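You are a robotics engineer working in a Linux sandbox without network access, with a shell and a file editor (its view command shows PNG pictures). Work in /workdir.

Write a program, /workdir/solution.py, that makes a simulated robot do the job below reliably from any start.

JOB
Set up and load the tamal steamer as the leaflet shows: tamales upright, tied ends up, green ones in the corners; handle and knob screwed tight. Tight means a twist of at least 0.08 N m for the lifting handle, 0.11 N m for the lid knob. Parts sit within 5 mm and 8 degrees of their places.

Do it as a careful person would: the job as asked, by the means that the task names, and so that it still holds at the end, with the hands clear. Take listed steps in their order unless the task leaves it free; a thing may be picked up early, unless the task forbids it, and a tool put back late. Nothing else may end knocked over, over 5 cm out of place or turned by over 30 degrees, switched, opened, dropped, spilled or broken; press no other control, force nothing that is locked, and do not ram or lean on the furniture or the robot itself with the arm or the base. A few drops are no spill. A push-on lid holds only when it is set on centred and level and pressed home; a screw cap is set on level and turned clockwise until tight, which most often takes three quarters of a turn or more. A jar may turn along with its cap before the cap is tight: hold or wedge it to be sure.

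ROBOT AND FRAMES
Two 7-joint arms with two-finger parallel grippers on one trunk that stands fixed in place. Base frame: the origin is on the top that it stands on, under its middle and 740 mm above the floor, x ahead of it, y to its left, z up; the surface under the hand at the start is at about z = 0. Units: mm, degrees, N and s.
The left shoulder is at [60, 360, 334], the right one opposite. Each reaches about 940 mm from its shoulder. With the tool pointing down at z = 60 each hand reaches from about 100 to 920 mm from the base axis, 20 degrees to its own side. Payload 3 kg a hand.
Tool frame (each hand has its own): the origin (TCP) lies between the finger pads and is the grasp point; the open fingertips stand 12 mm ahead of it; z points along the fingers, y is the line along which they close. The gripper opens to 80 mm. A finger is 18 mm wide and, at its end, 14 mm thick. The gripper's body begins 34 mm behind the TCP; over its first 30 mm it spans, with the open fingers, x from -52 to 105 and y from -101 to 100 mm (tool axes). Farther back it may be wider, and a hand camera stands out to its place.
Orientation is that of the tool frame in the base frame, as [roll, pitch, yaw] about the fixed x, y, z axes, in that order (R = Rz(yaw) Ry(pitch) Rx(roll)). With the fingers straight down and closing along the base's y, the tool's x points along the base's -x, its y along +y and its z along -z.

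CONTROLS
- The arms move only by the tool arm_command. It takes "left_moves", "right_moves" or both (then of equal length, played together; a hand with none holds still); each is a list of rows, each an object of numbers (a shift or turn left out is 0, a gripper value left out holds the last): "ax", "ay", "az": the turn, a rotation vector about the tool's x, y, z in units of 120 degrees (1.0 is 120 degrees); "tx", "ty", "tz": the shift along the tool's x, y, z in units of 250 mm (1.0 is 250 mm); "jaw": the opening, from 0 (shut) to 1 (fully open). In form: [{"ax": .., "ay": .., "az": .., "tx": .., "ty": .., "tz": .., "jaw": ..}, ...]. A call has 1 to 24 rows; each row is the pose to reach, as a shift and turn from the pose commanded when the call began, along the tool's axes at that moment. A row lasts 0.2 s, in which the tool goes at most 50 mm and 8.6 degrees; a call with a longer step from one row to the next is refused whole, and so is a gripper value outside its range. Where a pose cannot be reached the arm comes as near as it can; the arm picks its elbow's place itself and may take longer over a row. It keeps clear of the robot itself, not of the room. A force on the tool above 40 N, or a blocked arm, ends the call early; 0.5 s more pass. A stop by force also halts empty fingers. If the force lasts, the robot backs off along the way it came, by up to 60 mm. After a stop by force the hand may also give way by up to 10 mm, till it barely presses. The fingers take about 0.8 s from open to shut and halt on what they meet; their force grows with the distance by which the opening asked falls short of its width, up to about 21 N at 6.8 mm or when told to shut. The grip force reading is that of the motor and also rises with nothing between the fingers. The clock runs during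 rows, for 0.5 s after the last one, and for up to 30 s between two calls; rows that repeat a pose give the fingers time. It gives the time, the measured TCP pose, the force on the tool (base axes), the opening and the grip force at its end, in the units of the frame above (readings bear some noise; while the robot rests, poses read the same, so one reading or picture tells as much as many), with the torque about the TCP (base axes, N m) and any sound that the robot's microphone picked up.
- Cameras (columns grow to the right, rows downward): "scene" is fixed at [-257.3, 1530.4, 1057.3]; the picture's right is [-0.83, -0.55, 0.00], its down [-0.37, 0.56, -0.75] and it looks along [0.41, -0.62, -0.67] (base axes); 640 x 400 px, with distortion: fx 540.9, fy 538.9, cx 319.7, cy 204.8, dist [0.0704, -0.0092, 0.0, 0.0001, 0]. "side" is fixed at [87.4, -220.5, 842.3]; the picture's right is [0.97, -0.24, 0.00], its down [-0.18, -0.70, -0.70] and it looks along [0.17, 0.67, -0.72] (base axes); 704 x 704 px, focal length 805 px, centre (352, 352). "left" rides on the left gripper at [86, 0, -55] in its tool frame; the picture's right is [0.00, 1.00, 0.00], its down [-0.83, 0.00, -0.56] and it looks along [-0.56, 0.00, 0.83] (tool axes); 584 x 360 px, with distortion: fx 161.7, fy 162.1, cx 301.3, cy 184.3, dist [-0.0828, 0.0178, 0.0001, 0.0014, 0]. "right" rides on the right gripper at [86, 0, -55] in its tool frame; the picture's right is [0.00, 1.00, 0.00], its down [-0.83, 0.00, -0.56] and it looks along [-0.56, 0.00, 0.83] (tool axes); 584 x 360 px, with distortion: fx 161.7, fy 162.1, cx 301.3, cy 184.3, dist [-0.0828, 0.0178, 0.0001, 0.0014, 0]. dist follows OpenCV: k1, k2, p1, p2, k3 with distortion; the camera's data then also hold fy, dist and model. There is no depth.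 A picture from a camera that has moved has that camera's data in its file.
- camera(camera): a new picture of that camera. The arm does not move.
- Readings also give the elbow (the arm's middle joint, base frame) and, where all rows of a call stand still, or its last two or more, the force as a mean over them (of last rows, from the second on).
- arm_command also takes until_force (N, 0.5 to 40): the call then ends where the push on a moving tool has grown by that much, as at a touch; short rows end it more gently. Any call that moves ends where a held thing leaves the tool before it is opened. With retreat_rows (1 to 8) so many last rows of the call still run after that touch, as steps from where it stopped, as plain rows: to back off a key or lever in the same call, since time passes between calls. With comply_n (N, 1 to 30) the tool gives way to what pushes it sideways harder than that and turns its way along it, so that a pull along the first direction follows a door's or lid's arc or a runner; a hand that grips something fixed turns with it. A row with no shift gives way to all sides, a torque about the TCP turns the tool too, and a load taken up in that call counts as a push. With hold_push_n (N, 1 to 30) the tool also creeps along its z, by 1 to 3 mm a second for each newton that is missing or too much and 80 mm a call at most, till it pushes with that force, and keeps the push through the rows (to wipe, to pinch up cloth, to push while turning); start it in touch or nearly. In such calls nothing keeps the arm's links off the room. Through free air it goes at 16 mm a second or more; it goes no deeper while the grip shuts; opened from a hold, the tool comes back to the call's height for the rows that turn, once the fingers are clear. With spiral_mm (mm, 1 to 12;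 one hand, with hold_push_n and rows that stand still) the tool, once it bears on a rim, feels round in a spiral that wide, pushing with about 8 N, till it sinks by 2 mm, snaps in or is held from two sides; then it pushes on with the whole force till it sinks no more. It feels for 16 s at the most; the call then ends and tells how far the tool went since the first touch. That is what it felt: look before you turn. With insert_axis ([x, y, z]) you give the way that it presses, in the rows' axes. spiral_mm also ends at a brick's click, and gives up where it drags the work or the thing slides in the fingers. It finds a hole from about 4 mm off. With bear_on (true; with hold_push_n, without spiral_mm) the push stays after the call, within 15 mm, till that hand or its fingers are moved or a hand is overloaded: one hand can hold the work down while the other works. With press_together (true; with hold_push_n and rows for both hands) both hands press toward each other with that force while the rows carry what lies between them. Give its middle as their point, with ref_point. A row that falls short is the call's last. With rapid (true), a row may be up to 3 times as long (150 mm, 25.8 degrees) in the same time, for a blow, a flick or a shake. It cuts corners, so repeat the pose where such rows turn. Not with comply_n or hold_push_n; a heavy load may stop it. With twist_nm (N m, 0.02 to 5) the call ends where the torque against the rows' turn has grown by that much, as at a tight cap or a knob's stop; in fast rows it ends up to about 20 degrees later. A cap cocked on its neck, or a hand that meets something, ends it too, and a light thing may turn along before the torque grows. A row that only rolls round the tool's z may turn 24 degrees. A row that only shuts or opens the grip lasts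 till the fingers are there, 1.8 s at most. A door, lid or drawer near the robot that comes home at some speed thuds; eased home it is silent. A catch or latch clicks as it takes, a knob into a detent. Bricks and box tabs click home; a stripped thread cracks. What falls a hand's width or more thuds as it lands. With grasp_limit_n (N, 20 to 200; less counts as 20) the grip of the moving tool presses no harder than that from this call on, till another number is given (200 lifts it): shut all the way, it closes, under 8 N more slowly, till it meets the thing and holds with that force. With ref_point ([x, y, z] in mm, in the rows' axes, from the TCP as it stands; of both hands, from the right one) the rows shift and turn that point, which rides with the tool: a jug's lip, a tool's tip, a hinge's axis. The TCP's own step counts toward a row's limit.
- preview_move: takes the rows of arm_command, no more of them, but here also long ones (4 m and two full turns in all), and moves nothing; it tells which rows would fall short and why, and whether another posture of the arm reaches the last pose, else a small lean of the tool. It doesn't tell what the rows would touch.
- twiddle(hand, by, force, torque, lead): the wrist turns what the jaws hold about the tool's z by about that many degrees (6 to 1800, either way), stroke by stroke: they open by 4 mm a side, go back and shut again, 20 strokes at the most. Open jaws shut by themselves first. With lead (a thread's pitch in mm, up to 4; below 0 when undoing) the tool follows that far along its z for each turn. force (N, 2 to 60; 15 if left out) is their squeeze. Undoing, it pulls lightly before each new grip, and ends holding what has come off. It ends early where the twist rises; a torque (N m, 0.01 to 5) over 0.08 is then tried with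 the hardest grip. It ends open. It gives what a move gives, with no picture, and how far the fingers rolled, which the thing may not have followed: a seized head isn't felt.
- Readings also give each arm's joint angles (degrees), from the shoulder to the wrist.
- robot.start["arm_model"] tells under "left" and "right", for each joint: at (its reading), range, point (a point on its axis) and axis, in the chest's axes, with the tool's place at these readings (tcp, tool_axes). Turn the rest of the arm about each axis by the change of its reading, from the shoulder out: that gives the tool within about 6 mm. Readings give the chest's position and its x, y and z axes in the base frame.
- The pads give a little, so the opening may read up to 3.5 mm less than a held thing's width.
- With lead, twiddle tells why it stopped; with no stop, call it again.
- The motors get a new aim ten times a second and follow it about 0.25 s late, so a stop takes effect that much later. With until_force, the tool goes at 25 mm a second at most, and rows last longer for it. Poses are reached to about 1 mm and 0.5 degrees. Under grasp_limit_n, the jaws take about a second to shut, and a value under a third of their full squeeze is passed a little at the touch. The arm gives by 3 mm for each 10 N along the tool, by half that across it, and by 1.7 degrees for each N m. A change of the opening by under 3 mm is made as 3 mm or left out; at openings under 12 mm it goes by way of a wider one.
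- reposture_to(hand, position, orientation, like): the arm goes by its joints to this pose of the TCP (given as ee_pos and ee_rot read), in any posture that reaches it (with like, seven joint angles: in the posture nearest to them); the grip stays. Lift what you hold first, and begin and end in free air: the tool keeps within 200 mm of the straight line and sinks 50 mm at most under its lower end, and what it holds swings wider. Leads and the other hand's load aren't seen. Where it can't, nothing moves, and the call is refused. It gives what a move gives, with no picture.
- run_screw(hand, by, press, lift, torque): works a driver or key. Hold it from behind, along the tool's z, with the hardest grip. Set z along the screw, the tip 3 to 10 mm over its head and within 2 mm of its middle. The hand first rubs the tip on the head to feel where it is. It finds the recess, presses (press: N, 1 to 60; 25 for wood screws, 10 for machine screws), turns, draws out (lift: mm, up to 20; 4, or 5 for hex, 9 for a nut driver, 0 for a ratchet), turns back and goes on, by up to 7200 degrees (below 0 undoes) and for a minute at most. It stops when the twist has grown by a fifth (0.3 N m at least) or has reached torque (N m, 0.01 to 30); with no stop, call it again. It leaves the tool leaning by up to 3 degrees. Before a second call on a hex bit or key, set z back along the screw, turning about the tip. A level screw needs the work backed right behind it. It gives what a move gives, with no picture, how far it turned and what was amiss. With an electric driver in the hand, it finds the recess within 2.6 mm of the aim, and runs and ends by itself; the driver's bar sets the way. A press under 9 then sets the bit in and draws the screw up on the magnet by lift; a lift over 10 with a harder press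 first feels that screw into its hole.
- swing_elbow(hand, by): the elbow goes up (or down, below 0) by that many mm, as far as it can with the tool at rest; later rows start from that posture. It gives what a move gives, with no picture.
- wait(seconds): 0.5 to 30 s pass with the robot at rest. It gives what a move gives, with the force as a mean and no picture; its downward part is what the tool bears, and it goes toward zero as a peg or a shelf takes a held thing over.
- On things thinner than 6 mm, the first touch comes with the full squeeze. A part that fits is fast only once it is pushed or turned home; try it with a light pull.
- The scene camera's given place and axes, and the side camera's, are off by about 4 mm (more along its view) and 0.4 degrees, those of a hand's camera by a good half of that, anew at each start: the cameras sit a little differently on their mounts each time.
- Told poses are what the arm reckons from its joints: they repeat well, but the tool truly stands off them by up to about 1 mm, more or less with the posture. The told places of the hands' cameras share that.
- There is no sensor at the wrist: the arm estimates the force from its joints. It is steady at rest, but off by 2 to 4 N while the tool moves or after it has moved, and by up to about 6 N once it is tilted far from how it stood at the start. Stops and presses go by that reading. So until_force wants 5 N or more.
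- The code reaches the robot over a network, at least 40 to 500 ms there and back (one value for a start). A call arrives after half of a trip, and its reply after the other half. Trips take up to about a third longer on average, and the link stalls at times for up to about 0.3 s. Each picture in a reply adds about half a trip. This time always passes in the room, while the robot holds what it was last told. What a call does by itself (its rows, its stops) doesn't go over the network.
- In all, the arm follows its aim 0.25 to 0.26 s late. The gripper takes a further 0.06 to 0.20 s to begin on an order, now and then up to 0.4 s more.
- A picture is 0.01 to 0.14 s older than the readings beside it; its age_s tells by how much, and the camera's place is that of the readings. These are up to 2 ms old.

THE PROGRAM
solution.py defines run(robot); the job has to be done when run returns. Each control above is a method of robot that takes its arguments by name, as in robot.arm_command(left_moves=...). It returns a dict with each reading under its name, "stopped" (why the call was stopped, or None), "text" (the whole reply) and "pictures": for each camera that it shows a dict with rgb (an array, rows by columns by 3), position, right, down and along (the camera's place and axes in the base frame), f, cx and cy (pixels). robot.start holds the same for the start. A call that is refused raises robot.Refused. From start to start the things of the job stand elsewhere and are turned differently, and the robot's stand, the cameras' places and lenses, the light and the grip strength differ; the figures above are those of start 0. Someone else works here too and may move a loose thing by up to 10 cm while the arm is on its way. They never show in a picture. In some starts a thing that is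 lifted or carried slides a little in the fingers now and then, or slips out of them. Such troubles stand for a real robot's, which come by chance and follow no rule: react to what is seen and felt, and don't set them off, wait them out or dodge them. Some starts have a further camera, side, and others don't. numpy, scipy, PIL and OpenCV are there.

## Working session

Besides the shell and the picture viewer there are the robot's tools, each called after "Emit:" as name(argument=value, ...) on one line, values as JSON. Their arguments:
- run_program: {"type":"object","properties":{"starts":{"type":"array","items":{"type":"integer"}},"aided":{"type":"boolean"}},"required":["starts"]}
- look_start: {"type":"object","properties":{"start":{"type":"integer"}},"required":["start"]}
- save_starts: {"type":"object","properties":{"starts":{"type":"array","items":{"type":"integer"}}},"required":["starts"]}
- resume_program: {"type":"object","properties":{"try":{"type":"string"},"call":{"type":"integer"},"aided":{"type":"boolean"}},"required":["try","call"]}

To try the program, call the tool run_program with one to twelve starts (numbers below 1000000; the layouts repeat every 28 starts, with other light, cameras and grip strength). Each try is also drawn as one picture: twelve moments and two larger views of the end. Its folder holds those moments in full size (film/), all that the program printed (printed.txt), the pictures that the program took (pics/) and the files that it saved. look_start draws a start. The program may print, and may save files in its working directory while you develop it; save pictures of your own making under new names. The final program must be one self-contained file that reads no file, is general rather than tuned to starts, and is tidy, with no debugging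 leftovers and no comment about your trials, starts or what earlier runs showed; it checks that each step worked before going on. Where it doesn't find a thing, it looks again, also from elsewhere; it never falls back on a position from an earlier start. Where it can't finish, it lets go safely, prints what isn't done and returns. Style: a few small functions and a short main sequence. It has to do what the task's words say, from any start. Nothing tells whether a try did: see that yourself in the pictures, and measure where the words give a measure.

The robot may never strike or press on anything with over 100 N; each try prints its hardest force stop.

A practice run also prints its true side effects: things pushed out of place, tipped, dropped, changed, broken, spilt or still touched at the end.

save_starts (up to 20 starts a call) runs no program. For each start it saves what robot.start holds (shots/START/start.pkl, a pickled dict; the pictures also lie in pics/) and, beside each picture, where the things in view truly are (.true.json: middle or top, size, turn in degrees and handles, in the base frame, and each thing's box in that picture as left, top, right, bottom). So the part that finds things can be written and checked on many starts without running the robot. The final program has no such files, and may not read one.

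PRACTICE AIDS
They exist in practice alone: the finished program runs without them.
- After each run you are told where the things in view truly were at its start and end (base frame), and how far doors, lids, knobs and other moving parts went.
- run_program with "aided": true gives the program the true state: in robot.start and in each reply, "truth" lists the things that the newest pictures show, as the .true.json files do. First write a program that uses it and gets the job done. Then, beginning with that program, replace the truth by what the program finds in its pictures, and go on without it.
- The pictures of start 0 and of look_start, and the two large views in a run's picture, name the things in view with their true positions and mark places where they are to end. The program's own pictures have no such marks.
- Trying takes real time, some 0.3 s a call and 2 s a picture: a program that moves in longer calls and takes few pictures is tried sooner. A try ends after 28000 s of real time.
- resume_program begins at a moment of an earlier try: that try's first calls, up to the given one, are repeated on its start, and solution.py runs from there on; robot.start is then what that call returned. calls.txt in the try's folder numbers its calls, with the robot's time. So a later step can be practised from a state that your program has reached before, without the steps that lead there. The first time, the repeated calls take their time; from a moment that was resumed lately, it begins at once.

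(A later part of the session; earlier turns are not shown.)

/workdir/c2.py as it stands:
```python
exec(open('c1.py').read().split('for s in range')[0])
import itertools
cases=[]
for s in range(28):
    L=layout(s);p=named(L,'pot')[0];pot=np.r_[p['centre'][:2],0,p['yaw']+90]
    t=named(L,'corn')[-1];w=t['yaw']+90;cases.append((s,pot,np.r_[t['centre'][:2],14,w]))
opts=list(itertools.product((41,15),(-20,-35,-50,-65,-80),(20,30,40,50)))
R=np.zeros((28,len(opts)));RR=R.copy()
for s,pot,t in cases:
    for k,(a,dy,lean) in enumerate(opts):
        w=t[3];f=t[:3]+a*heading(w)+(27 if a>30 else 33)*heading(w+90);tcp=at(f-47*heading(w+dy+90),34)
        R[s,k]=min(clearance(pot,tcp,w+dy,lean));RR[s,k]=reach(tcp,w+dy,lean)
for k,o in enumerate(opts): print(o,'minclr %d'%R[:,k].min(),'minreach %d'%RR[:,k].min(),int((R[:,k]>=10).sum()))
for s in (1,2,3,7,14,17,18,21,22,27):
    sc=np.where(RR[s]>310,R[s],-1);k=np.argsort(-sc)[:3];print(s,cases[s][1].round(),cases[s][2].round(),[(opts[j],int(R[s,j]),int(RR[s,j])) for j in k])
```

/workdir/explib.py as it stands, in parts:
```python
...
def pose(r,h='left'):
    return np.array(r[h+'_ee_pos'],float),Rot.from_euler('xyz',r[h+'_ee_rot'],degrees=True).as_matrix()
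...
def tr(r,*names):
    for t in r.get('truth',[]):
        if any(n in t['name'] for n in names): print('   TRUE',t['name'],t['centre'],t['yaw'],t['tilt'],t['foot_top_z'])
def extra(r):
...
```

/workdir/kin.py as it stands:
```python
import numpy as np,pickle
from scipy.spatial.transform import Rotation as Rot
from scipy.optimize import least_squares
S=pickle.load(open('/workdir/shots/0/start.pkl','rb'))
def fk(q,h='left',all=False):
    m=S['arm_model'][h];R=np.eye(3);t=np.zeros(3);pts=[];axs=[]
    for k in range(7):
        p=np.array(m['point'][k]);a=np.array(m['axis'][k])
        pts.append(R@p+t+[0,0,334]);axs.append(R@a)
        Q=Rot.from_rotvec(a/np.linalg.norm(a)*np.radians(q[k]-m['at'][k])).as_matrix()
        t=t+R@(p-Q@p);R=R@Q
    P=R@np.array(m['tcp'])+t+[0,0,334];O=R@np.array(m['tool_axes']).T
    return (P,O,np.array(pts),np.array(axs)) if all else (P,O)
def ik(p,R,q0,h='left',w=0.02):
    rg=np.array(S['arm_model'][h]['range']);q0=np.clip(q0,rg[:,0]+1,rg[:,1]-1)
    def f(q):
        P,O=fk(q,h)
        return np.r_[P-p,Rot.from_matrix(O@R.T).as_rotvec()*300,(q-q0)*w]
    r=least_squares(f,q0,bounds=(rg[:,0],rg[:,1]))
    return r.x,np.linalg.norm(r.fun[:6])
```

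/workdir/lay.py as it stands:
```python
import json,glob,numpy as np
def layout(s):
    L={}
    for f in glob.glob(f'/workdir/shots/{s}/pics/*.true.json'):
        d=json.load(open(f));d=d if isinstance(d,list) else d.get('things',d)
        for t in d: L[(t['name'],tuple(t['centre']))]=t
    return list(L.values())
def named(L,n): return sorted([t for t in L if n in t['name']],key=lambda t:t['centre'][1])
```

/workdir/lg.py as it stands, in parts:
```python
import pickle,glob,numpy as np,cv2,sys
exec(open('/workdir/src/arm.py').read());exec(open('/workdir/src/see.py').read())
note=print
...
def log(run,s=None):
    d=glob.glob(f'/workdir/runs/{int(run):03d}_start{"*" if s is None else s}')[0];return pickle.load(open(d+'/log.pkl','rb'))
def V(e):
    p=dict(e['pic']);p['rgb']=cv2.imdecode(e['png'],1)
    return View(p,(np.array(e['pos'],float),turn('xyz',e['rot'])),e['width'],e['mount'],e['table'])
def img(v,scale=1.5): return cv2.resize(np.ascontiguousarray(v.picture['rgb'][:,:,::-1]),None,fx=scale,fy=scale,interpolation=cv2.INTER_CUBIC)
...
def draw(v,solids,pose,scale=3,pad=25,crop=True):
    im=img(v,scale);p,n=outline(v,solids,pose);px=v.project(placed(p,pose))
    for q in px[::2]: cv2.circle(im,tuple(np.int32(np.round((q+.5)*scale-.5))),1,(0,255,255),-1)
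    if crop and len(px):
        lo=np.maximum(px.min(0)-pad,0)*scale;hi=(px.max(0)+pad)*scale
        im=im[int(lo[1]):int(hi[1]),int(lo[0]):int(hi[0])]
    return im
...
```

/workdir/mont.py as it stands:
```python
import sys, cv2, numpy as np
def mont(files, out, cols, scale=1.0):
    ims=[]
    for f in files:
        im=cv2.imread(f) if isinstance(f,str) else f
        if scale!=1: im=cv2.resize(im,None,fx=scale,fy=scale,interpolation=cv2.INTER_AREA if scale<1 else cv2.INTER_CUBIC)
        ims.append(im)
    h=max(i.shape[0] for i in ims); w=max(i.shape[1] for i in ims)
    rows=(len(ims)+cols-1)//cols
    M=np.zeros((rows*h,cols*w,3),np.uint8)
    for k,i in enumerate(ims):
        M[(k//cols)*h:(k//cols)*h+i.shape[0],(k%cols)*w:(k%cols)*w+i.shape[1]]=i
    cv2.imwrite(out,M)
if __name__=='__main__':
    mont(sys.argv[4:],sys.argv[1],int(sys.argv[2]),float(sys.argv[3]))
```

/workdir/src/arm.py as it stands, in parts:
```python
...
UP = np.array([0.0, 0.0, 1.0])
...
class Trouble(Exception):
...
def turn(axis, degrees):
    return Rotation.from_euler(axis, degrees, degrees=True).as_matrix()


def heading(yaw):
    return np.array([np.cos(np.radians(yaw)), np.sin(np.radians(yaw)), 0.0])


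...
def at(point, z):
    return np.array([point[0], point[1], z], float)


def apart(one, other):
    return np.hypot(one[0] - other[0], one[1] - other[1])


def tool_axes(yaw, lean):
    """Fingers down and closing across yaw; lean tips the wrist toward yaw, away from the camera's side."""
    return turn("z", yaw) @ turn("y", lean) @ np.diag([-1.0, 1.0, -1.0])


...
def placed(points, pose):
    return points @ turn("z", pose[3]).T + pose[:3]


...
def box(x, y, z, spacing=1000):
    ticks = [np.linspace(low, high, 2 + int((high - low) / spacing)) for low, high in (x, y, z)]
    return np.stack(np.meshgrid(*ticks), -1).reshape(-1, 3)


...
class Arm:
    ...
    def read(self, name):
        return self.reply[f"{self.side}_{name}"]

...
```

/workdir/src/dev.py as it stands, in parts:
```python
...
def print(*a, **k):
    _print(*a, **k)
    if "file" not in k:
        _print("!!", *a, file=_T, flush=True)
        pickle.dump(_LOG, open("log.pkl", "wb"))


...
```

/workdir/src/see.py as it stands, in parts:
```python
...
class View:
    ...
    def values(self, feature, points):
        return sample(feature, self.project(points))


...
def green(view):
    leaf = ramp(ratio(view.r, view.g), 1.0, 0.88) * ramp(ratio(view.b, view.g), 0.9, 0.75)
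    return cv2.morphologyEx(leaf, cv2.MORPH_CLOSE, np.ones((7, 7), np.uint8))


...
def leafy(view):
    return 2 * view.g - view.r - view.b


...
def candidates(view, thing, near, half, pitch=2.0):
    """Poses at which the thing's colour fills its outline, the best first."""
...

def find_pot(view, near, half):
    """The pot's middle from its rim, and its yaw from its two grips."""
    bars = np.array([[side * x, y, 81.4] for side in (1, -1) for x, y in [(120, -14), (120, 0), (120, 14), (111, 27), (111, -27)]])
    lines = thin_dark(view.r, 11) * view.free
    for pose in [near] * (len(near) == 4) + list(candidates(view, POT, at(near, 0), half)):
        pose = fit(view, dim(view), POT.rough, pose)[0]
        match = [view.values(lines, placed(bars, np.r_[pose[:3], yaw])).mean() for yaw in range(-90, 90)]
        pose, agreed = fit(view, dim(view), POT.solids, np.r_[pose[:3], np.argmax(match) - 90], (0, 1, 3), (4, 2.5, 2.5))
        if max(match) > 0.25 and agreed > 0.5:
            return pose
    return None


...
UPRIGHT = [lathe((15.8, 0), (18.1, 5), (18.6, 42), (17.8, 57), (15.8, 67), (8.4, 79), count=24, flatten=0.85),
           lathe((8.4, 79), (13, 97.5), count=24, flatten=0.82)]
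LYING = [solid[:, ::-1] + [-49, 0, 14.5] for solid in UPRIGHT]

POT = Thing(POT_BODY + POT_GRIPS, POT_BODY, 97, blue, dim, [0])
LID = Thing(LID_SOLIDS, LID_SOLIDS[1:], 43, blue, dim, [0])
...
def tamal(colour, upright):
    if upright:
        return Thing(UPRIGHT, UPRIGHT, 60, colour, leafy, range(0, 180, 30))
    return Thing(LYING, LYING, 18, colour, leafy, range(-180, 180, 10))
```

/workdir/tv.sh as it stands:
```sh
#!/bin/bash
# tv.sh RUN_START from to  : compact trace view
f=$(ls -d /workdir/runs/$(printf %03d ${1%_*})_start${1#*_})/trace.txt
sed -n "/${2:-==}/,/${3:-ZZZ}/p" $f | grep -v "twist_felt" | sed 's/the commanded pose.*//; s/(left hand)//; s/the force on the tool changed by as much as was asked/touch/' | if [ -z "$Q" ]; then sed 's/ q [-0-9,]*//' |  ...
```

```bash
cd /workdir && python3 c1.py; python3 c2.py
```

```text
0 b4/4 w-3 c8 r480 ['43/444', '40/420', '31/394'] | c4/4 w3 c0 r387 ['22/357', '24/335', '14/309']
1 c4/4 w-4 c0 r410 ['9/371', '19/346', '27/317']
2 c4/4 w6 c0 r381 ['0/346', '0/322', '0/295']
3 c4/4 w1 c0 r416 ['7/382', '13/358', '24/330']
4 c4/4 w-8 c0 r410 ['14/371', '27/345', '28/316']
5 c4/4 w-12 c0 r403 ['20/357', '31/330', '18/299']
6 
7 c4/4 w5 c0 r364 ['1/334', '5/313', '0/288']
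8 b4/4 w7 c0 r485 ['17/459', '29/438', '27/413'] | c4/4 w13 c0 r389 ['30/374', '33/357', '36/335']
9 c4/4 w-7 c0 r373 ['31/329', '8/303', '0/274']
10 b4/4 w14 c0 r449 ['24/426', '35/406', '33/382'] | c4/4 w20 c0 r354 ['27/344', '12/330', '4/311']
11 
12 c4/4 w-13 c0 r429 ['29/381', '40/353', '46/321']
13 c4/4 w-6 c0 r378 ['15/337', '18/312', '0/283']
14 c4/4 w3 c0 r401 ['4/372', '14/350', '26/324']
15 c4/4 w-5 c0 r366 ['21/329', '14/305', '0/278']
16 b4/4 w9 c0 r457 ['15/431', '26/410', '29/386'] | c4/4 w15 c0 r363 ['31/348', '17/332', '14/311']
17 c4/4 w-2 c0 r414 ['4/381', '13/358', '25/330']
18 c4/4 w-1 c0 r394 ['5/358', '15/334', '13/306']
19 c4/4 w-1 c0 r408 ['24/369', '35/343', '26/314']
20 c4/4 w6 c0 r384 ['26/360', '33/341', '26/317']
21 c4/4 w8 c0 r408 ['2/384', '12/363', '25/338']
22 c4/4 w4 c0 r381 ['0/347', '0/324', '2/297']
23 c4/4 w-12 c0 r429 ['30/380', '43/352', '36/320']
24 c4/4 w-9 c0 r408 ['29/367', '40/341', '24/311']
25 c4/4 w-7 c5 r372 ['32/334', '18/310', '0/283']
26 c4/4 w7 c0 r389 ['21/363', '28/342', '25/317']
27 b4/4 w-7 c2 r455 ['38/415', '31/390', '23/363'] | c4/4 w-1 c0 r365 ['2/328', '4/304', '0/277']
(41, -20, 20) minclr 0 minreach 270 10
(41, -20, 30) minclr 0 minreach 306 16
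(41, -20, 40) minclr 0 minreach 341 17
(41, -20, 50) minclr 0 minreach 376 18
(41, -35, 20) minclr 0 minreach 253 14
(41, -35, 30) minclr 0 minreach 286 16
(41, -35, 40) minclr 0 minreach 320 19
(41, -35, 50) minclr 0 minreach 353 24
(41, -50, 20) minclr 0 minreach 234 12
(41, -50, 30) minclr 0 minreach 263 17
(41, -50, 40) minclr 0 minreach 294 19
(41, -50, 50) minclr 4 minreach 324 23
(41, -65, 20) minclr 0 minreach 213 12
(41, -65, 30) minclr 0 minreach 238 14
(41, -65, 40) minclr 0 minreach 264 17
(41, -65, 50) minclr 0 minreach 293 20
(41, -80, 20) minclr 0 minreach 194 4
(41, -80, 30) minclr 0 minreach 212 10
(41, -80, 40) minclr 0 minreach 233 11
(41, -80, 50) minclr 0 minreach 260 13
(15, -20, 20) minclr 0 minreach 246 2
(15, -20, 30) minclr 0 minreach 282 7
(15, -20, 40) minclr 0 minreach 317 11
(15, -20, 50) minclr 0 minreach 352 15
(15, -35, 20) minclr 0 minreach 229 3
(15, -35, 30) minclr 0 minreach 262 6
(15, -35, 40) minclr 0 minreach 296 13
(15, -35, 50) minclr 0 minreach 330 20
(15, -50, 20) minclr 0 minreach 210 4
(15, -50, 30) minclr 0 minreach 240 7
(15, -50, 40) minclr 0 minreach 270 13
(15, -50, 50) minclr 0 minreach 302 17
(15, -65, 20) minclr 0 minreach 190 2
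(15, -65, 30) minclr 0 minreach 215 5
(15, -65, 40) minclr 0 minreach 242 6
(15, -65, 50) minclr 0 minreach 271 6
(15, -80, 20) minclr 0 minreach 172 1
(15, -80, 30) minclr 0 minreach 190 2
(15, -80, 40) minclr 0 minreach 212 2
(15, -80, 50) minclr 0 minreach 240 2
1 [337. 556.   0.   1.] [268. 381.  14.  -4.] [((41, -50, 50), 30, 367), ((41, -65, 50), 25, 335), ((41, -50, 40), 23, 336)]
2 [303. 570.   0.  -4.] [233. 401.  14.   6.] [((41, -50, 50), 8, 345), ((15, -50, 50), 2, 322), ((41, -50, 40), 2, 313)]
3 [356. 555.   0.   2.] [274. 378.  14.   1.] [((41, -65, 50), 35, 349), ((41, -65, 40), 28, 320), ((41, -50, 50), 23, 380)]
7 [299. 551.   0.   1.] [218. 377.  14.   5.] [((41, -50, 50), 14, 338), ((15, -35, 50), 7, 338), ((41, -35, 50), 5, 361)]
14 [307. 540.   0.   1.] [259. 363.  14.   3.] [((41, -65, 50), 28, 345), ((41, -50, 50), 25, 374), ((41, -65, 40), 22, 315)]
17 [338. 531.   0.  -4.] [272. 359.  14.  -2.] [((41, -65, 50), 35, 350), ((41, -65, 40), 30, 320), ((41, -50, 50), 24, 380)]
18 [306. 556.   0.   8.] [251. 382.  14.  -1.] [((41, -50, 50), 27, 357), ((41, -50, 40), 19, 325), ((41, -35, 50), 14, 383)]
21 [291. 535.   0.   1.] [267. 359.  14.   8.] [((41, -65, 50), 38, 360), ((41, -65, 40), 30, 329), ((41, -50, 50), 24, 388)]
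22 [286. 547.   0.  -1.] [235. 389.  14.   4.] [((41, -50, 50), 4, 347), ((41, -20, 30), 0, 325), ((41, -20, 50), 0, 394)]
27 [335. 550.   0.  -1.] [219. 392.  14.  -1.] [((15, -35, 50), 11, 330), ((41, -50, 50), 7, 327), ((41, -35, 50), 3, 353)]
```

```bash
cd /workdir && cat > c3.py <<'E'
from lg import *
from lay import *
from kin import *
print(np.array(S['arm_model']['right']['range']).tolist())
for s in (0,2,7,8,10,12,16,22,27):
    L=layout(s)
    for n in ('corn','banana'):
        t=named(L,n)[-1];pose=np.r_[t['centre'][:2],14,t['yaw']+90]
        for yaw in (pose[3]+270,):
            start = at(pose, pose[2] + 22) + np.clip(275 - pose[0], -5, 55) * heading(yaw + 90) - 33 * heading(yaw)
            o=[]
            for z in (0,260):
                q,e=ik(start+z*UP,tool_axes(yaw,30),np.array([70,50,0,70,0,60,-190.]),'right')
                o.append((q.round().tolist(),round(e,1)))
            print(s,n,start.round(),yaw,*o)
E
python3 c3.py
```

```text
[[-164.0, 164.0], [-99.0, 99.0], [-164.0, 164.0], [6.0, 174.0], [-164.0, 164.0], [-33.0, 179.0], [-209.0, 119.0]]
0 corn [273. 404.  36.] 273.0 ([61.0, 61.0, 16.0, 82.0, -2.0, 11.0, -205.0], np.float64(0.0)) ([65.0, 34.0, 11.0, 86.0, 8.0, 33.0, -206.0], np.float64(0.0))
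0 banana [375. 398.  36.] 267.0 ([57.0, 65.0, 14.0, 72.0, 2.0, 16.0, -209.0], np.float64(0.0)) ([60.0, 40.0, 9.0, 76.0, 9.0, 37.0, -207.0], np.float64(0.0))
2 corn [271. 438.  36.] 276.0 ([63.0, 67.0, 16.0, 69.0, -1.0, 18.0, -209.0], np.float64(0.0)) ([66.0, 41.0, 12.0, 74.0, 6.0, 38.0, -208.0], np.float64(0.0))
2 banana [363. 436.  36.] 270.0 ([60.0, 73.0, 15.0, 56.0, -1.0, 24.0, -209.0], np.float64(0.0)) ([62.0, 48.0, 9.0, 62.0, 7.0, 43.0, -207.0], np.float64(0.0))
7 corn [270. 415.  36.] 275.0 ([62.0, 62.0, 16.0, 78.0, -2.0, 13.0, -208.0], np.float64(0.0)) ([65.0, 36.0, 12.0, 82.0, 8.0, 34.0, -208.0], np.float64(0.0))
7 banana [349. 410.  36.] 269.0 ([59.0, 66.0, 14.0, 71.0, 1.0, 17.0, -208.0], np.float64(0.0)) ([62.0, 40.0, 9.0, 75.0, 8.0, 37.0, -207.0], np.float64(0.0))
8 corn [267. 376.  36.] 283.0 ([49.0, 60.0, 28.0, 89.0, -16.0, 12.0, -209.0], np.float64(0.0)) ([42.0, 34.0, 37.0, 93.0, -7.0, 33.0, -209.0], np.float64(0.0))
8 banana [375. 389.  36.] 277.0 ([43.0, 69.0, 31.0, 72.0, -21.0, 21.0, -209.0], np.float64(0.0)) ([40.0, 44.0, 35.0, 76.0, -10.0, 40.0, -209.0], np.float64(0.0))
10 corn [256. 391.  36.] 290.0 ([43.0, 67.0, 37.0, 83.0, -29.0, 19.0, -209.0], np.float64(0.0)) ([35.0, 43.0, 49.0, 87.0, -19.0, 39.0, -209.0], np.float64(0.0))
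10 banana [334. 406.  36.] 284.0 ([41.0, 73.0, 39.0, 70.0, -31.0, 25.0, -209.0], np.float64(0.0)) ([37.0, 49.0, 45.0, 74.0, -19.0, 43.0, -209.0], np.float64(0.0))
12 corn [296. 423.  36.] 257.0 ([72.0, 64.0, 2.0, 74.0, 3.0, 12.0, -187.0], np.float64(0.0)) ([72.0, 38.0, 1.0, 79.0, 2.0, 33.0, -186.0], np.float64(0.0))
12 banana [428. 381.  36.] 251.0 ([61.0, 66.0, 4.0, 70.0, 4.0, 15.0, -193.0], np.float64(0.0)) ([63.0, 40.0, 1.0, 76.0, 6.0, 35.0, -192.0], np.float64(0.0))
16 corn [265. 391.  36.] 285.0 ([48.0, 63.0, 30.0, 84.0, -20.0, 15.0, -209.0], np.float64(0.0)) ([42.0, 38.0, 39.0, 88.0, -10.0, 36.0, -209.0], np.float64(0.0))
16 banana [345. 400.  36.] 279.0 ([46.0, 69.0, 31.0, 73.0, -21.0, 21.0, -209.0], np.float64(0.0)) ([43.0, 43.0, 34.0, 77.0, -10.0, 40.0, -209.0], np.float64(0.0))
22 corn [273. 425.  36.] 274.0 ([63.0, 64.0, 15.0, 75.0, -1.0, 15.0, -207.0], np.float64(0.0)) ([65.0, 38.0, 11.0, 79.0, 7.0, 35.0, -206.0], np.float64(0.0))
22 banana [366. 419.  36.] 268.0 ([59.0, 69.0, 13.0, 64.0, 2.0, 20.0, -209.0], np.float64(0.0)) ([61.0, 43.0, 9.0, 69.0, 8.0, 40.0, -206.0], np.float64(0.0))
27 corn [275. 424.  36.] 269.0 ([66.0, 63.0, 11.0, 76.0, -0.0, 13.0, -201.0], np.float64(0.0)) ([68.0, 37.0, 8.0, 80.0, 5.0, 34.0, -200.0], np.float64(0.0))
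27 banana [352. 410.  36.] 263.0 ([62.0, 65.0, 10.0, 71.0, 2.0, 15.0, -201.0], np.float64(0.0)) ([64.0, 40.0, 6.0, 76.0, 6.0, 36.0, -200.0], np.float64(0.0))
```

```bash
cd /workdir && python3 - <<'E'
import re
s=open('src/see.py').read()
s=s.replace('''def find_pot(view, near, half):''','''def find_held(view, colour):
    """The tool's lean at which the held tamal hangs plumb, and the grip's height above the tamal's base."""
    frame = view.tool[1][:, [2, 0, 1]]
    view.place, view.axes = (view.place - view.tool[0]) @ frame, view.axes @ frame
    mask, body = colour(view), HELD[0]
    inner, outer = (body + share * (body.mean(0) - body) for share in (0.15, -0.25))
    guesses = [[0, 0, 0, angle] for angle in range(-10, 75, 2)]
    guess = max(guesses, key=lambda p: view.values(mask, placed(inner, p)).mean() - view.values(mask, placed(outer, p)).mean())
    pose, agreed = fit(view, leafy(view), HELD, guess, (0, 1, 2, 3), (10, 7, 4, 2.5))
    if agreed < 0.5 or view.values(mask, placed(inner, pose)).mean() < 0.6:
        raise Trouble("the tamal does not hang in the fingers as it should")
    return -pose[3], 90 + pose[:3] @ heading(pose[3])


def find_pot(view, near, half):''')
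s=s.replace('''LYING = [solid[:, ::-1] + [-49, 0, 14.5] for solid in UPRIGHT]
''','''LYING = [solid[:, ::-1] + [-49, 0, 14.5] for solid in UPRIGHT]
HELD = [[90, 0, 0] - solid[:, [2, 0, 1]] for solid in UPRIGHT]
''')
open('src/see.py','w').write(s)
E
cat > t10.py <<'E'
from lg import *
import time
_fit=fit
def fit(*a,**k):
    global last
    last=_fit(*a,**k);return last
import lg;lg.fit=fit
ims=[]
for run,s in ((27,0),(28,3)):
    L=log(run,s);ref=log(26,s)[29]
    for k,e in enumerate(L):
        if e['width']>30: continue
        e['mount']=ref['mount'];e['table']=ref['table']
        v=V(e);t=min([t for t in e['truth'] if 'tamal' in t['name']],key=lambda t:np.linalg.norm(np.array(t['centre'])-e['pos']))
        col=green if 'banana' in t['name'] else corn
        t0=time.time()
        try: r=find_held(v,col)
        except Trouble as x: r=(0,0)
        lean=-e['rot'][1]
        print(run,k,e['pos'][2],'true lean %.0f'%(lean-t['tilt']),np.round(r,1),last[0],round(last[1],2),'%.2fs'%(time.time()-t0))
        if (run,k) in ((27,1),(27,2),(27,7),(28,1),(28,4),(28,5)): ims.append(draw(v,lg.HELD,last[0],2))
mont(ims,'v/a.png',6)
E
python3 t10.py
```

```text
27 0 45.1 true lean -52 [-58.8  87.1] [ 4.94 -6.37  2.18 58.77] 0.89 0.08s
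27 1 70.1 true lean -35 [-54.6  81.6] [ 14.88 -20.88   4.39  54.58] 0.77 0.05s
27 2 130.7 true lean -18 [-55.6  71. ] [ 35.23 -47.18   7.71  55.61] 0.71 0.05s
27 3 130.7 true lean -18 [-56.1  70.4] [ 35.34 -47.35   7.71  56.06] 0.68 0.05s
27 4 30.8 true lean -62 [0 0] [-0.37  3.38  1.68 71.34] 0.33 0.06s
27 5 44.4 true lean -60 [0 0] [-3.48  4.6   1.08 65.35] 0.16 0.05s
27 6 70.1 true lean -60 [0 0] [-5.98  8.6   1.05 64.48] 0.04 0.05s
27 7 130.2 true lean -59 [-62.7  88.4] [ 1.85 -2.74  2.13 62.69] 0.9 0.05s
27 8 130.2 true lean -58 [-62.5  88.3] [ 1.98 -2.92  2.11 62.45] 0.89 0.05s
27 9 31.2 true lean -60 [0 0] [-2.47  4.58  0.78 64.54] 0.06 0.06s
27 10 45.5 true lean -60 [-61.1  88.7] [ 1.22 -2.16  0.71 61.14] 0.99 0.05s
27 11 69.5 true lean -59 [-61.4  89. ] [ 0.94 -1.68  0.78 61.43] 0.98 0.05s
27 12 130.5 true lean -59 [-60.4  89.4] [ 1.43 -1.49  0.84 60.44] 0.97 0.05s
27 13 130.5 true lean -59 [-60.3  89.4] [ 1.56 -1.63  0.79 60.3 ] 0.98 0.05s
27 14 31.2 true lean -60 [-61.6  89.2] [ 0.74 -1.28  0.55 61.59] 0.99 0.05s
27 15 45.5 true lean -60 [-61.2  89.9] [ 0.47 -0.42  1.51 61.2 ] 0.53 0.05s
27 16 70.2 true lean -60 [0 0] [ 0.18 -0.22  0.91 61.3 ] 0.43 0.05s
27 17 130.2 true lean -59 [0 0] [ 0.66 -0.22  1.27 61.1 ] 0.3 0.05s
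27 18 130.2 true lean -59 [0 0] [ 0.41 -0.33  1.33 60.84] 0.32 0.05s
27 19 31.5 true lean -60 [0 0] [ 0.61 -0.26  0.82 61.49] 0.33 0.05s
28 1 70.2 true lean -45 [-49.1  89.3] [ 2.44 -3.   -2.04 49.09] 0.78 0.04s
28 2 69.8 true lean -60 [0 0] [-5.    9.22  0.11 55.53] 0.02 0.05s
28 3 70.2 true lean -60 [0 0] [-6.88  7.11 -1.03 48.2 ] 0.16 0.05s
28 4 70.0 true lean -35 [0 0] [ 36.89 -50.37  -0.8   47.77] 0.2 0.05s
28 5 69.8 true lean -60 [-63.6  88.8] [ 4.56 -3.59 -2.75 63.6 ] 0.73 0.04s
28 6 69.5 true lean -60 [-61.8  89. ] [ 2.71 -2.64 -1.04 61.82] 0.86 0.03s
28 7 70.3 true lean -60 [-60.9  90.2] [ 2.92 -1.4  -1.17 60.93] 0.9 0.04s
```

```bash
cd /workdir && python3 - <<'E'
s=open('src/see.py').read()
a=s.index('def find_held');b=s.index('def find_pot')
s=s[:a]+'''def find_held(view, colour):
    """The tool's lean at which the held tamal hangs plumb."""
    frame = view.tool[1][:, [2, 0, 1]]
    view.place, view.axes = (view.place - view.tool[0]) @ frame, view.axes @ frame
    inside = box((25, 82), (0, 0), (-6, 6), 3)
    options = []
    for angle in range(0, 70, 6):
        pose, agreed = fit(view, leafy(view), HELD, [0, 0, 0, angle], (2, 3), (10, 6, 3))
        options.append((agreed * view.values(colour(view), placed(inside, pose)).mean(), -pose[3]))
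    note("held", np.array(sorted(options)[::-1][:12:3]))
    if max(options)[0] < 0.2:
        raise Trouble("the tamal does not hang in the fingers as it should")
    return max(options)[1]


'''+s[b:]
open('src/see.py','w').write(s)
E
cat > t10.py <<'E'
from lg import *
import time
ims=[]
for run,s in ((27,0),(28,3)):
    L=log(run,s);ref=log(26,s)[29]
    for k,e in enumerate(L):
        if e['width']>30: continue
        e['mount']=ref['mount'];e['table']=ref['table']
        v=V(e);t=min([t for t in e['truth'] if 'tamal' in t['name']],key=lambda t:np.linalg.norm(np.array(t['centre'])-e['pos']))
        col=green if 'banana' in t['name'] else corn
        t0=time.time()
        import lg;lg.note=lambda *a:print(np.round(a[1],2).tolist(),end=' ')
        try: r=find_held(v,col)
        except Trouble as x: r=0
        lean=-e['rot'][1]
        print(run,k,'true lean %.0f'%(lean-t['tilt']),np.round(r,1),'%.2fs'%(time.time()-t0))
        if (run,k) in ((27,1),(27,2),(27,6),(27,17),(28,2),(28,4),(28,5)): ims.append(draw(v,lg.HELD,np.array([0,0,0,-r]),2))
mont(ims,'v/a.png',7)
E
python3 t10.py
```

```text
[[0.74, -49.93], [0.67, -49.82], [0.42, -4.96], [0.39, -20.78]] 27 0 true lean -52 -49.9 0.30s
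[[0.64, -31.77], [0.52, -29.46], [0.4, 0.12], [0.14, -63.6]] 27 1 true lean -35 -31.8 0.30s
[[0.47, -3.15], [0.43, -13.48], [0.28, -33.77], [0.12, -53.54]] 27 2 true lean -18 -3.1 0.30s
[[0.43, -3.36], [0.38, -13.33], [0.25, -35.19], [0.11, -50.47]] 27 3 true lean -18 -3.4 0.29s
[[0.53, -59.52], [0.47, -36.43], [0.43, -19.71], [0.32, -4.13]] 27 4 true lean -62 -59.5 0.29s
[[0.79, -59.43], [0.78, -59.41], [0.47, -17.61], [0.42, -18.93]] 27 5 true lean -60 -59.4 0.28s
[[0.83, -60.63], [0.82, -60.52], [0.43, -47.52], [0.36, -21.21]] 27 6 true lean -60 -60.6 0.28s
[[0.8, -58.45], [0.73, -58.25], [0.44, -48.03], [0.38, -18.98]] 27 7 true lean -59 -58.5 0.32s
[[0.79, -57.9], [0.73, -57.69], [0.44, -50.54], [0.39, -19.66]] 27 8 true lean -58 -57.9 0.29s
[[0.81, -59.2], [0.79, -60.4], [0.44, -46.35], [0.4, -22.13]] 27 9 true lean -60 -59.2 0.29s
[[0.86, -57.85], [0.86, -57.75], [0.82, -57.7], [0.4, -2.33]] 27 10 true lean -60 -57.9 0.29s
[[0.86, -58.76], [0.85, -58.7], [0.8, -56.77], [0.4, -2.79]] 27 11 true lean -59 -58.8 0.29s
[[0.86, -57.85], [0.83, -58.5], [0.79, -59.42], [0.37, -20.03]] 27 12 true lean -59 -57.8 0.29s
[[0.83, -58.15], [0.82, -57.64], [0.74, -59.39], [0.41, -20.48]] 27 13 true lean -59 -58.1 0.31s
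[[0.87, -59.51], [0.87, -59.46], [0.84, -58.9], [0.4, -2.98]] 27 14 true lean -60 -59.5 0.29s
[[0.82, -59.21], [0.61, -55.63], [0.58, -60.42], [0.34, -5.44]] 27 15 true lean -60 -59.2 0.31s
[[0.81, -59.58], [0.64, -56.92], [0.46, -61.04], [0.27, -4.41]] 27 16 true lean -60 -59.6 0.28s
[[0.8, -59.02], [0.66, -56.55], [0.39, -60.79], [0.27, -4.7]] 27 17 true lean -59 -59.0 0.27s
[[0.8, -58.75], [0.65, -58.94], [0.37, -60.32], [0.27, -25.44]] 27 18 true lean -59 -58.8 0.29s
[[0.8, -59.91], [0.56, -55.41], [0.43, -61.18], [0.34, -22.21]] 27 19 true lean -60 -59.9 0.30s
[[0.83, -44.43], [0.78, -45.78], [0.67, -37.96], [0.54, -33.78]] 28 1 true lean -45 -44.4 0.28s
[[0.68, -52.86], [0.62, -49.81], [0.37, -24.24], [0.04, -60.83]] 28 2 true lean -60 -52.9 0.28s
[[0.6, -43.41], [0.48, -4.02], [0.18, -58.6], [0.06, -59.34]] 28 3 true lean -60 -43.4 0.27s
[[0.09, -32.28], [0.06, -15.91], [0.0, -61.32], [0.0, -46.38]] 28 4 true lean -35 0 0.24s
[[0.7, -57.12], [0.67, -57.48], [0.55, -54.14], [0.53, -48.83]] 28 5 true lean -60 -57.1 0.24s
[[0.83, -57.32], [0.81, -57.34], [0.81, -57.39], [0.63, -54.77]] 28 6 true lean -60 -57.3 0.24s
[[0.87, -58.53], [0.86, -59.07], [0.86, -58.91], [0.64, -53.66]] 28 7 true lean -60 -58.5 0.23s
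```

View /workdir/v/a.png

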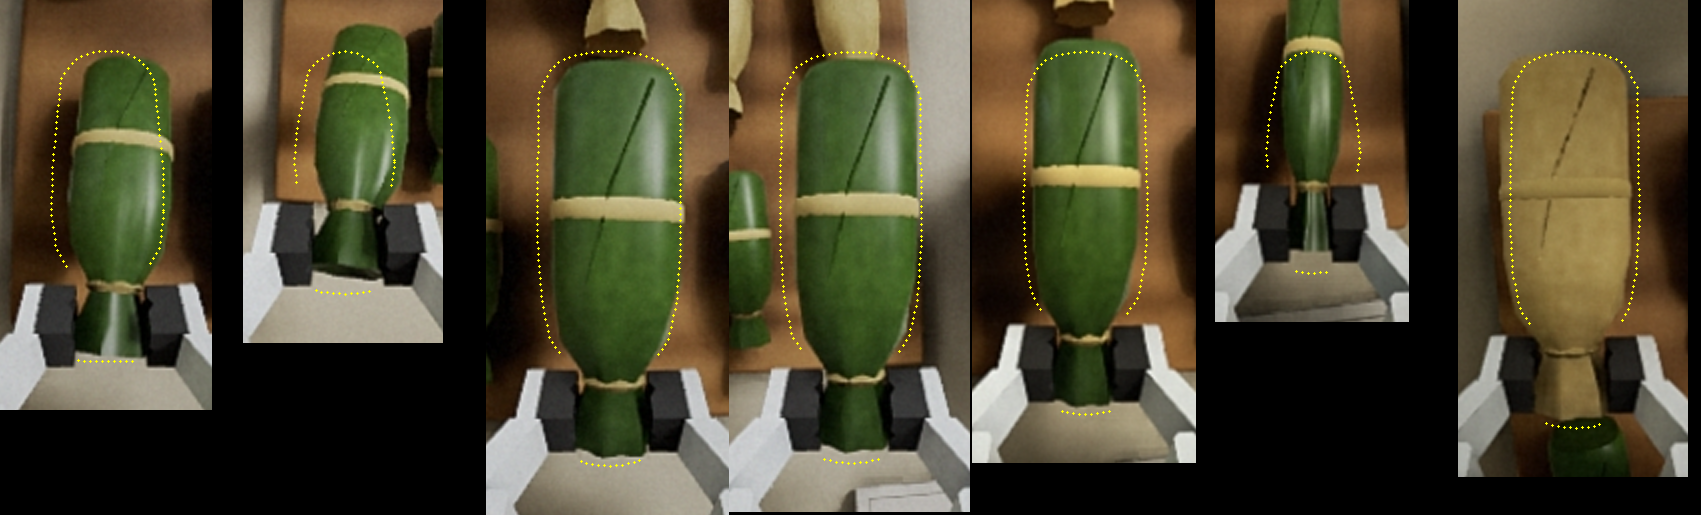

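```bash
cd /workdir && python3 - <<'E'
s=open('src/see.py').read()
a=s.index('def find_held');b=s.index('def find_pot')
s=s[:a]+'''def plumb_lean(view, colour):
    """The tool's lean at which a tamal that may have sagged in the fingers hangs plumb, from where its base shows."""
    angles, (pos, rot) = np.arange(-10, 80), view.tool
    rims = np.array([box((14, 14), (-8, 8), (89, 89), 4) @ (rot @ turn("y", angle)).T for angle in angles])
    covered = np.cumsum(view.values(colour(view), pos + rims).mean(1) - 0.4)
    if covered.max() < 4 or np.argmax(covered) == len(angles) - 1:
        raise Trouble("the tamal does not hang in the fingers as it should")
    return -float(angles[np.argmax(covered)])


'''+s[b:]
s=s.replace('HELD = [[90, 0, 0] - solid[:, [2, 0, 1]] for solid in UPRIGHT]\n','')
open('src/see.py','w').write(s)
E
cat > t10.py <<'E'
from lg import *
for run,s in ((27,0),(28,3)):
    L=log(run,s);ref=log(26,s)[29]
    for k,e in enumerate(L):
        if e['width']>30: continue
        e['mount']=ref['mount'];e['table']=ref['table']
        v=V(e);t=min([t for t in e['truth'] if 'tamal' in t['name']],key=lambda t:np.linalg.norm(np.array(t['centre'])-e['pos']))
        col=green if 'banana' in t['name'] else corn
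        try: r=plumb_lean(v,col)
        except Trouble as x: r=0
        lean=-e['rot'][1]
        print(run,k,'true lean %.0f'%(lean-t['tilt']),np.round(r,1),end=' | ')
E
python3 t10.py
```

```text
27 0 true lean -52 -47.0 | 27 1 true lean -35 -29.0 | 27 2 true lean -18 -11.0 | 27 3 true lean -18 -11.0 | 27 4 true lean -62 -58.0 | 27 5 true lean -60 -57.0 | 27 6 true lean -60 -58.0 | 27 7 true lean -59 -56.0 | 27 8 true lean -58 -55.0 | 27 9 true lean -60 -57.0 | 27 10 true lean -60 -55.0 | 27 11 true lean -59 -56.0 | 27 12 true lean -59 -55.0 | 27 13 true lean -59 -55.0 | 27 14 true lean -60 -57.0 | 27 15 true lean -60 -57.0 | 27 16 true lean -60 -57.0 | 27 17 true lean -59 -57.0 | 27 18 true lean -59 -56.0 | 27 19 true lean -60 -57.0 | 28 1 true lean -45 -41.0 | 28 2 true lean -60 -58.0 | 28 3 true lean -60 -57.0 | 28 4 true lean -35 -31.0 | 28 5 true lean -60 -58.0 | 28 6 true lean -60 -59.0 | 28 7 true lean -60 -59.0 | 
```

```bash
cd /workdir && sed -i 's/box((14, 14), (-8, 8), (89, 89), 4)/box((10, 10), (-8, 8), (89, 89), 4)/' src/see.py && cat > t11.py <<'E'
from lg import *
import lg
def find_all2(view, thing, near, half):
    free = (0, 1, 3) if len(thing.yaws) > 1 else (0, 1)
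    colour, found = thing.colour(view), []
    for guess in candidates(view, thing, near, half):
        pose, agreed = fit(view, thing.edge(view), thing.solids, guess, free)
        filled = min(view.values(colour, placed((solid + solid.mean(0)) / 2, pose)).mean() for solid in thing.solids)
        if agreed > 0.5 and filled > 0.55 and all(apart(pose, other) > 30 for other in found):
            found.append(np.r_[pose,agreed])
    return found
for s in (0,3):
    L=log(26,s)
    for k,e in enumerate(L):
        if 'tamal' not in e['step']: continue
        col=green if 'green' in e['step'] else corn
        T=[t for t in e['truth'] if ('banana' if col is green else 'corn') in t['name'] and t['foot_top_z'][0]<3]
        if not T: continue
        v=V(e)
        for t in T:
            near=at(t['centre'],0)
            print(s,k,e['tag'],t['centre'],t['yaw'],t['tilt'],'UP',[p.round(2).tolist() for p in find_all2(v,tamal(col,True),near,40)],'LY',[p.round(2).tolist() for p in find_all2(v,tamal(col,False),near,40)])
E
python3 t11.py
```

```text
0 31 upright_tamal [498.0, 138.0, 49.0] 180.0 0 UP [[497.93, 139.88, 0.0, 54.21, 0.78]] LY []
0 35 upright_tamal [496.0, 138.0, 49.0] 179.0 0 UP [[496.97, 139.84, 0.0, 48.4, 0.74]] LY []
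0 39 upright_tamal [500.0, 190.0, 14.0] 178.0 90 UP [[501.16, 182.14, 0.0, -3.92, 0.71]] LY [[500.0, 192.12, 0.0, 88.34, 0.98]]
0 40 look_down [500.0, 190.0, 14.0] 178.0 90 UP [] LY []
0 41 look_down [500.0, 190.0, 14.0] 178.0 90 UP [] LY [[499.58, 191.99, 0.0, 88.52, 1.0]]
0 42 close_in [500.0, 190.0, 14.0] 178.0 90 UP [] LY [[500.03, 191.95, 0.0, 88.24, 0.89]]
0 43 close_in [500.0, 190.0, 14.0] 178.0 90 UP [] LY [[500.05, 191.58, 0.0, 88.27, 0.92]]
0 44 upright_tamal [507.0, 212.0, 14.0] -2.0 90 UP [[507.59, 235.11, 0.0, 5.15, 0.54]] LY [[508.1, 213.89, 0.0, -91.58, 0.98]]
0 45 look_down [507.0, 212.0, 14.0] -2.0 90 UP [] LY []
0 46 look_down [507.0, 212.0, 14.0] -2.0 90 UP [] LY [[507.13, 213.2, 0.0, -91.63, 1.0]]
0 47 close_in [507.0, 212.0, 14.0] -2.0 90 UP [[505.69, 235.03, 0.0, -0.81, 0.55]] LY [[507.79, 213.5, 0.0, -91.58, 0.99]]
0 48 close_in [507.0, 212.0, 14.0] -2.0 90 UP [] LY [[507.96, 213.38, 0.0, -91.66, 0.98]]
0 49 upright_tamal [510.0, 187.0, 14.0] 2.0 90 UP [[509.46, 180.06, 0.0, -11.47, 0.55]] LY [[510.99, 188.36, 0.0, 91.5, 0.98]]
0 50 look_down [510.0, 187.0, 14.0] 2.0 90 UP [] LY []
0 51 look_down [510.0, 187.0, 14.0] 2.0 90 UP [] LY []
0 52 close_in [510.0, 187.0, 14.0] 2.0 90 UP [] LY []
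0 53 upright_tamal [496.0, 188.0, 14.0] 180.0 90 UP [[497.79, 202.58, 0.0, 8.89, 0.86]] LY [[496.1, 189.71, 0.0, 90.39, 0.91], [541.63, 153.12, 0.0, 71.0, 0.98]]
0 53 upright_tamal [541.0, 151.0, 14.0] -18.0 90 UP [] LY [[541.64, 153.11, 0.0, 70.99, 0.98], [496.11, 189.71, 0.0, 90.42, 0.9]]
0 54 look_down [496.0, 188.0, 14.0] 180.0 90 UP [] LY []
0 54 look_down [541.0, 151.0, 14.0] -18.0 90 UP [] LY []
3 31 upright_tamal [529.0, 167.0, 49.0] 179.0 0 UP [[529.0, 167.49, 0.0, 29.69, 0.75]] LY []
3 35 upright_tamal [531.0, 167.0, 49.0] 179.0 0 UP [[531.15, 168.18, 0.0, 29.74, 0.69]] LY []
3 39 upright_tamal [530.0, 167.0, 49.0] 178.0 0 UP [[529.4, 168.44, 0.0, 24.25, 0.7]] LY []
3 43 upright_tamal [528.0, 168.0, 49.0] 178.0 0 UP [[527.78, 168.63, 0.0, 29.36, 0.72]] LY []
3 47 upright_tamal [530.0, 167.0, 49.0] 178.0 0 UP [[529.88, 167.23, 0.0, 90.71, 0.74]] LY []
3 51 upright_tamal [529.0, 170.0, 49.0] 178.0 0 UP [[529.1, 171.4, 0.0, 16.09, 0.66]] LY []
3 55 upright_tamal [532.0, 167.0, 49.0] 178.0 0 UP [[531.5, 169.84, 0.0, 4.68, 0.61]] LY []
```

```bash
cd /workdir && ./tv.sh 26_0 "look 49" "look 54" | grep -v "pinch\|stand_up" | head -30; cat > t12.py <<'E'
from lg import *
ims=[]
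for s,k,col in ((0,31,green),(3,35,green),(3,47,corn),(3,55,corn)):
    e=log(26,s)[k];v=V(e)
    t=[t for t in e['truth'] if 'tamal' in t['name'] and t['foot_top_z'][0]<3 and 'pot' not in t['name']][0]
    ims.append(draw(v,UPRIGHT,np.r_[at(t['centre'],0),t['yaw']+90],4))
mont(ims,'v/a.png',4)
E
python3 t12.py
```

```text
   look 49
   # standing [509.51, 180.09, 0.0, -6.67]
!! Trouble with a green tamal: the grip missed.
608 l jaws<release n1 509.8,180.1,89.1 y-89 l30 F -1.3,-0.2,2.3 T -0.15 w 46.2 0.0
610 l recover n4 509.3,179.9,235.8 y-89 l30 F 1.4,0.8,2.2 T -0.02 w 46.2 0.2
   look 50
   # pot [358.21, 552.39, 0.0, -11.09]
   # tuft 0.0
   look 51
   # tamales 1
   look 52
   # close [379.18, 366.62, 14.0, -2.71]
640 l jaws<release n1 505.7,170.9,90.5 y-90 l-60 F 0.2,1.6,0.6 T -0.27 w 40.5 0.0
   look 53
   # standing [497.87, 202.56, 0.0, 9.54]
!! Trouble with a green tamal: the grip missed.
661 l jaws<release n1 498.5,202.4,89.6 y-89 l30 F 1.2,0.6,1.7 T 0.01 w 46.2 0.0
663 l recover n4 497.7,203.5,235.2 y-90 l30 F 0.8,-0.7,1.1 T -0.03 w 46.2 0.1
   look 54
```

View /workdir/v/a.png

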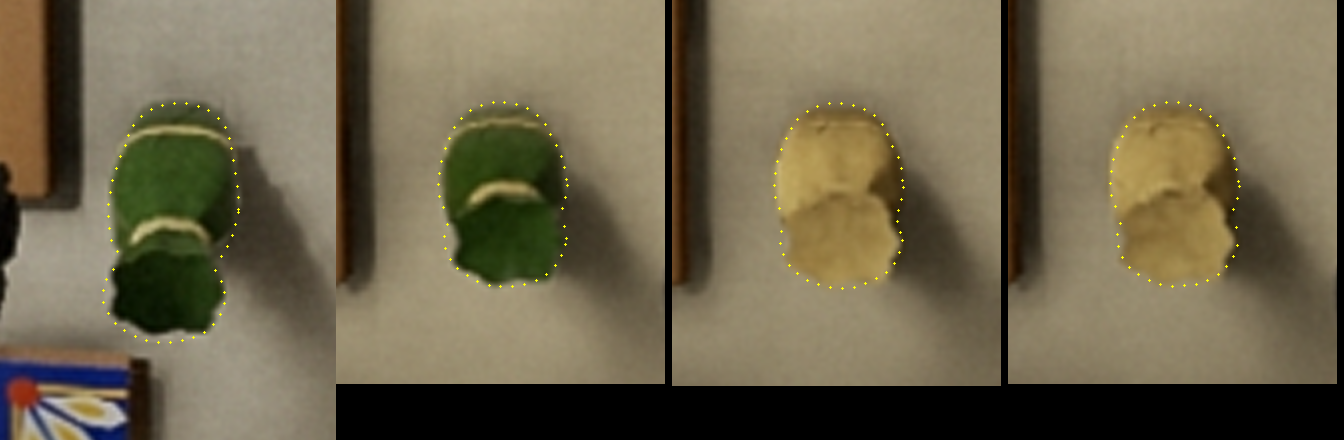

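```bash
cd /workdir && python3 - <<'E'
from lg import *
e=log(26,0)[51];v=V(e);print(e['pos'],e['rot'])
th=tamal(green,False)
for g in candidates(v,th,np.array([400,300,14.]),330):
    p,a=fit(v,leafy(v),LYING,g,(0,1,3));print(g,p,a,[v.values(green(v), placed((s + s.mean(0)) / 2, p)).mean() for s in LYING])
m=np.uint8(green(v)*255)
mont([img(v,1.5),cv2.resize(np.dstack([m]*3),None,fx=1.5,fy=1.5)],'v/a.png',1)
E
```

```text
[440.0, 299.7, 266.3] [179.7, -33.9, 180.0]
[378. 366.  14.   0.] [378.28 366.67  14.    -3.2 ] 1.0 [np.float32(1.0), np.float32(1.0)]
[504. 216.  14.  90.] [505.9  199.05  14.    89.44] 0.6065573770491803 [np.float32(0.8675386), np.float32(0.50030464)]
[414. 630.  14. -90.] [413.43 639.91  14.   -98.53] 0.5625 [np.float32(0.99843526), np.float32(0.0)]
[ 336.  368.   14. -180.] [ 337.73  369.01   14.   -182.69] 0.6 [np.float32(0.86345667), np.float32(0.0)]
[504. 174.  14. -90.] [505.71 167.4   14.   -90.41] 1.0 [np.float32(0.6563652), np.float32(0.0)]
```

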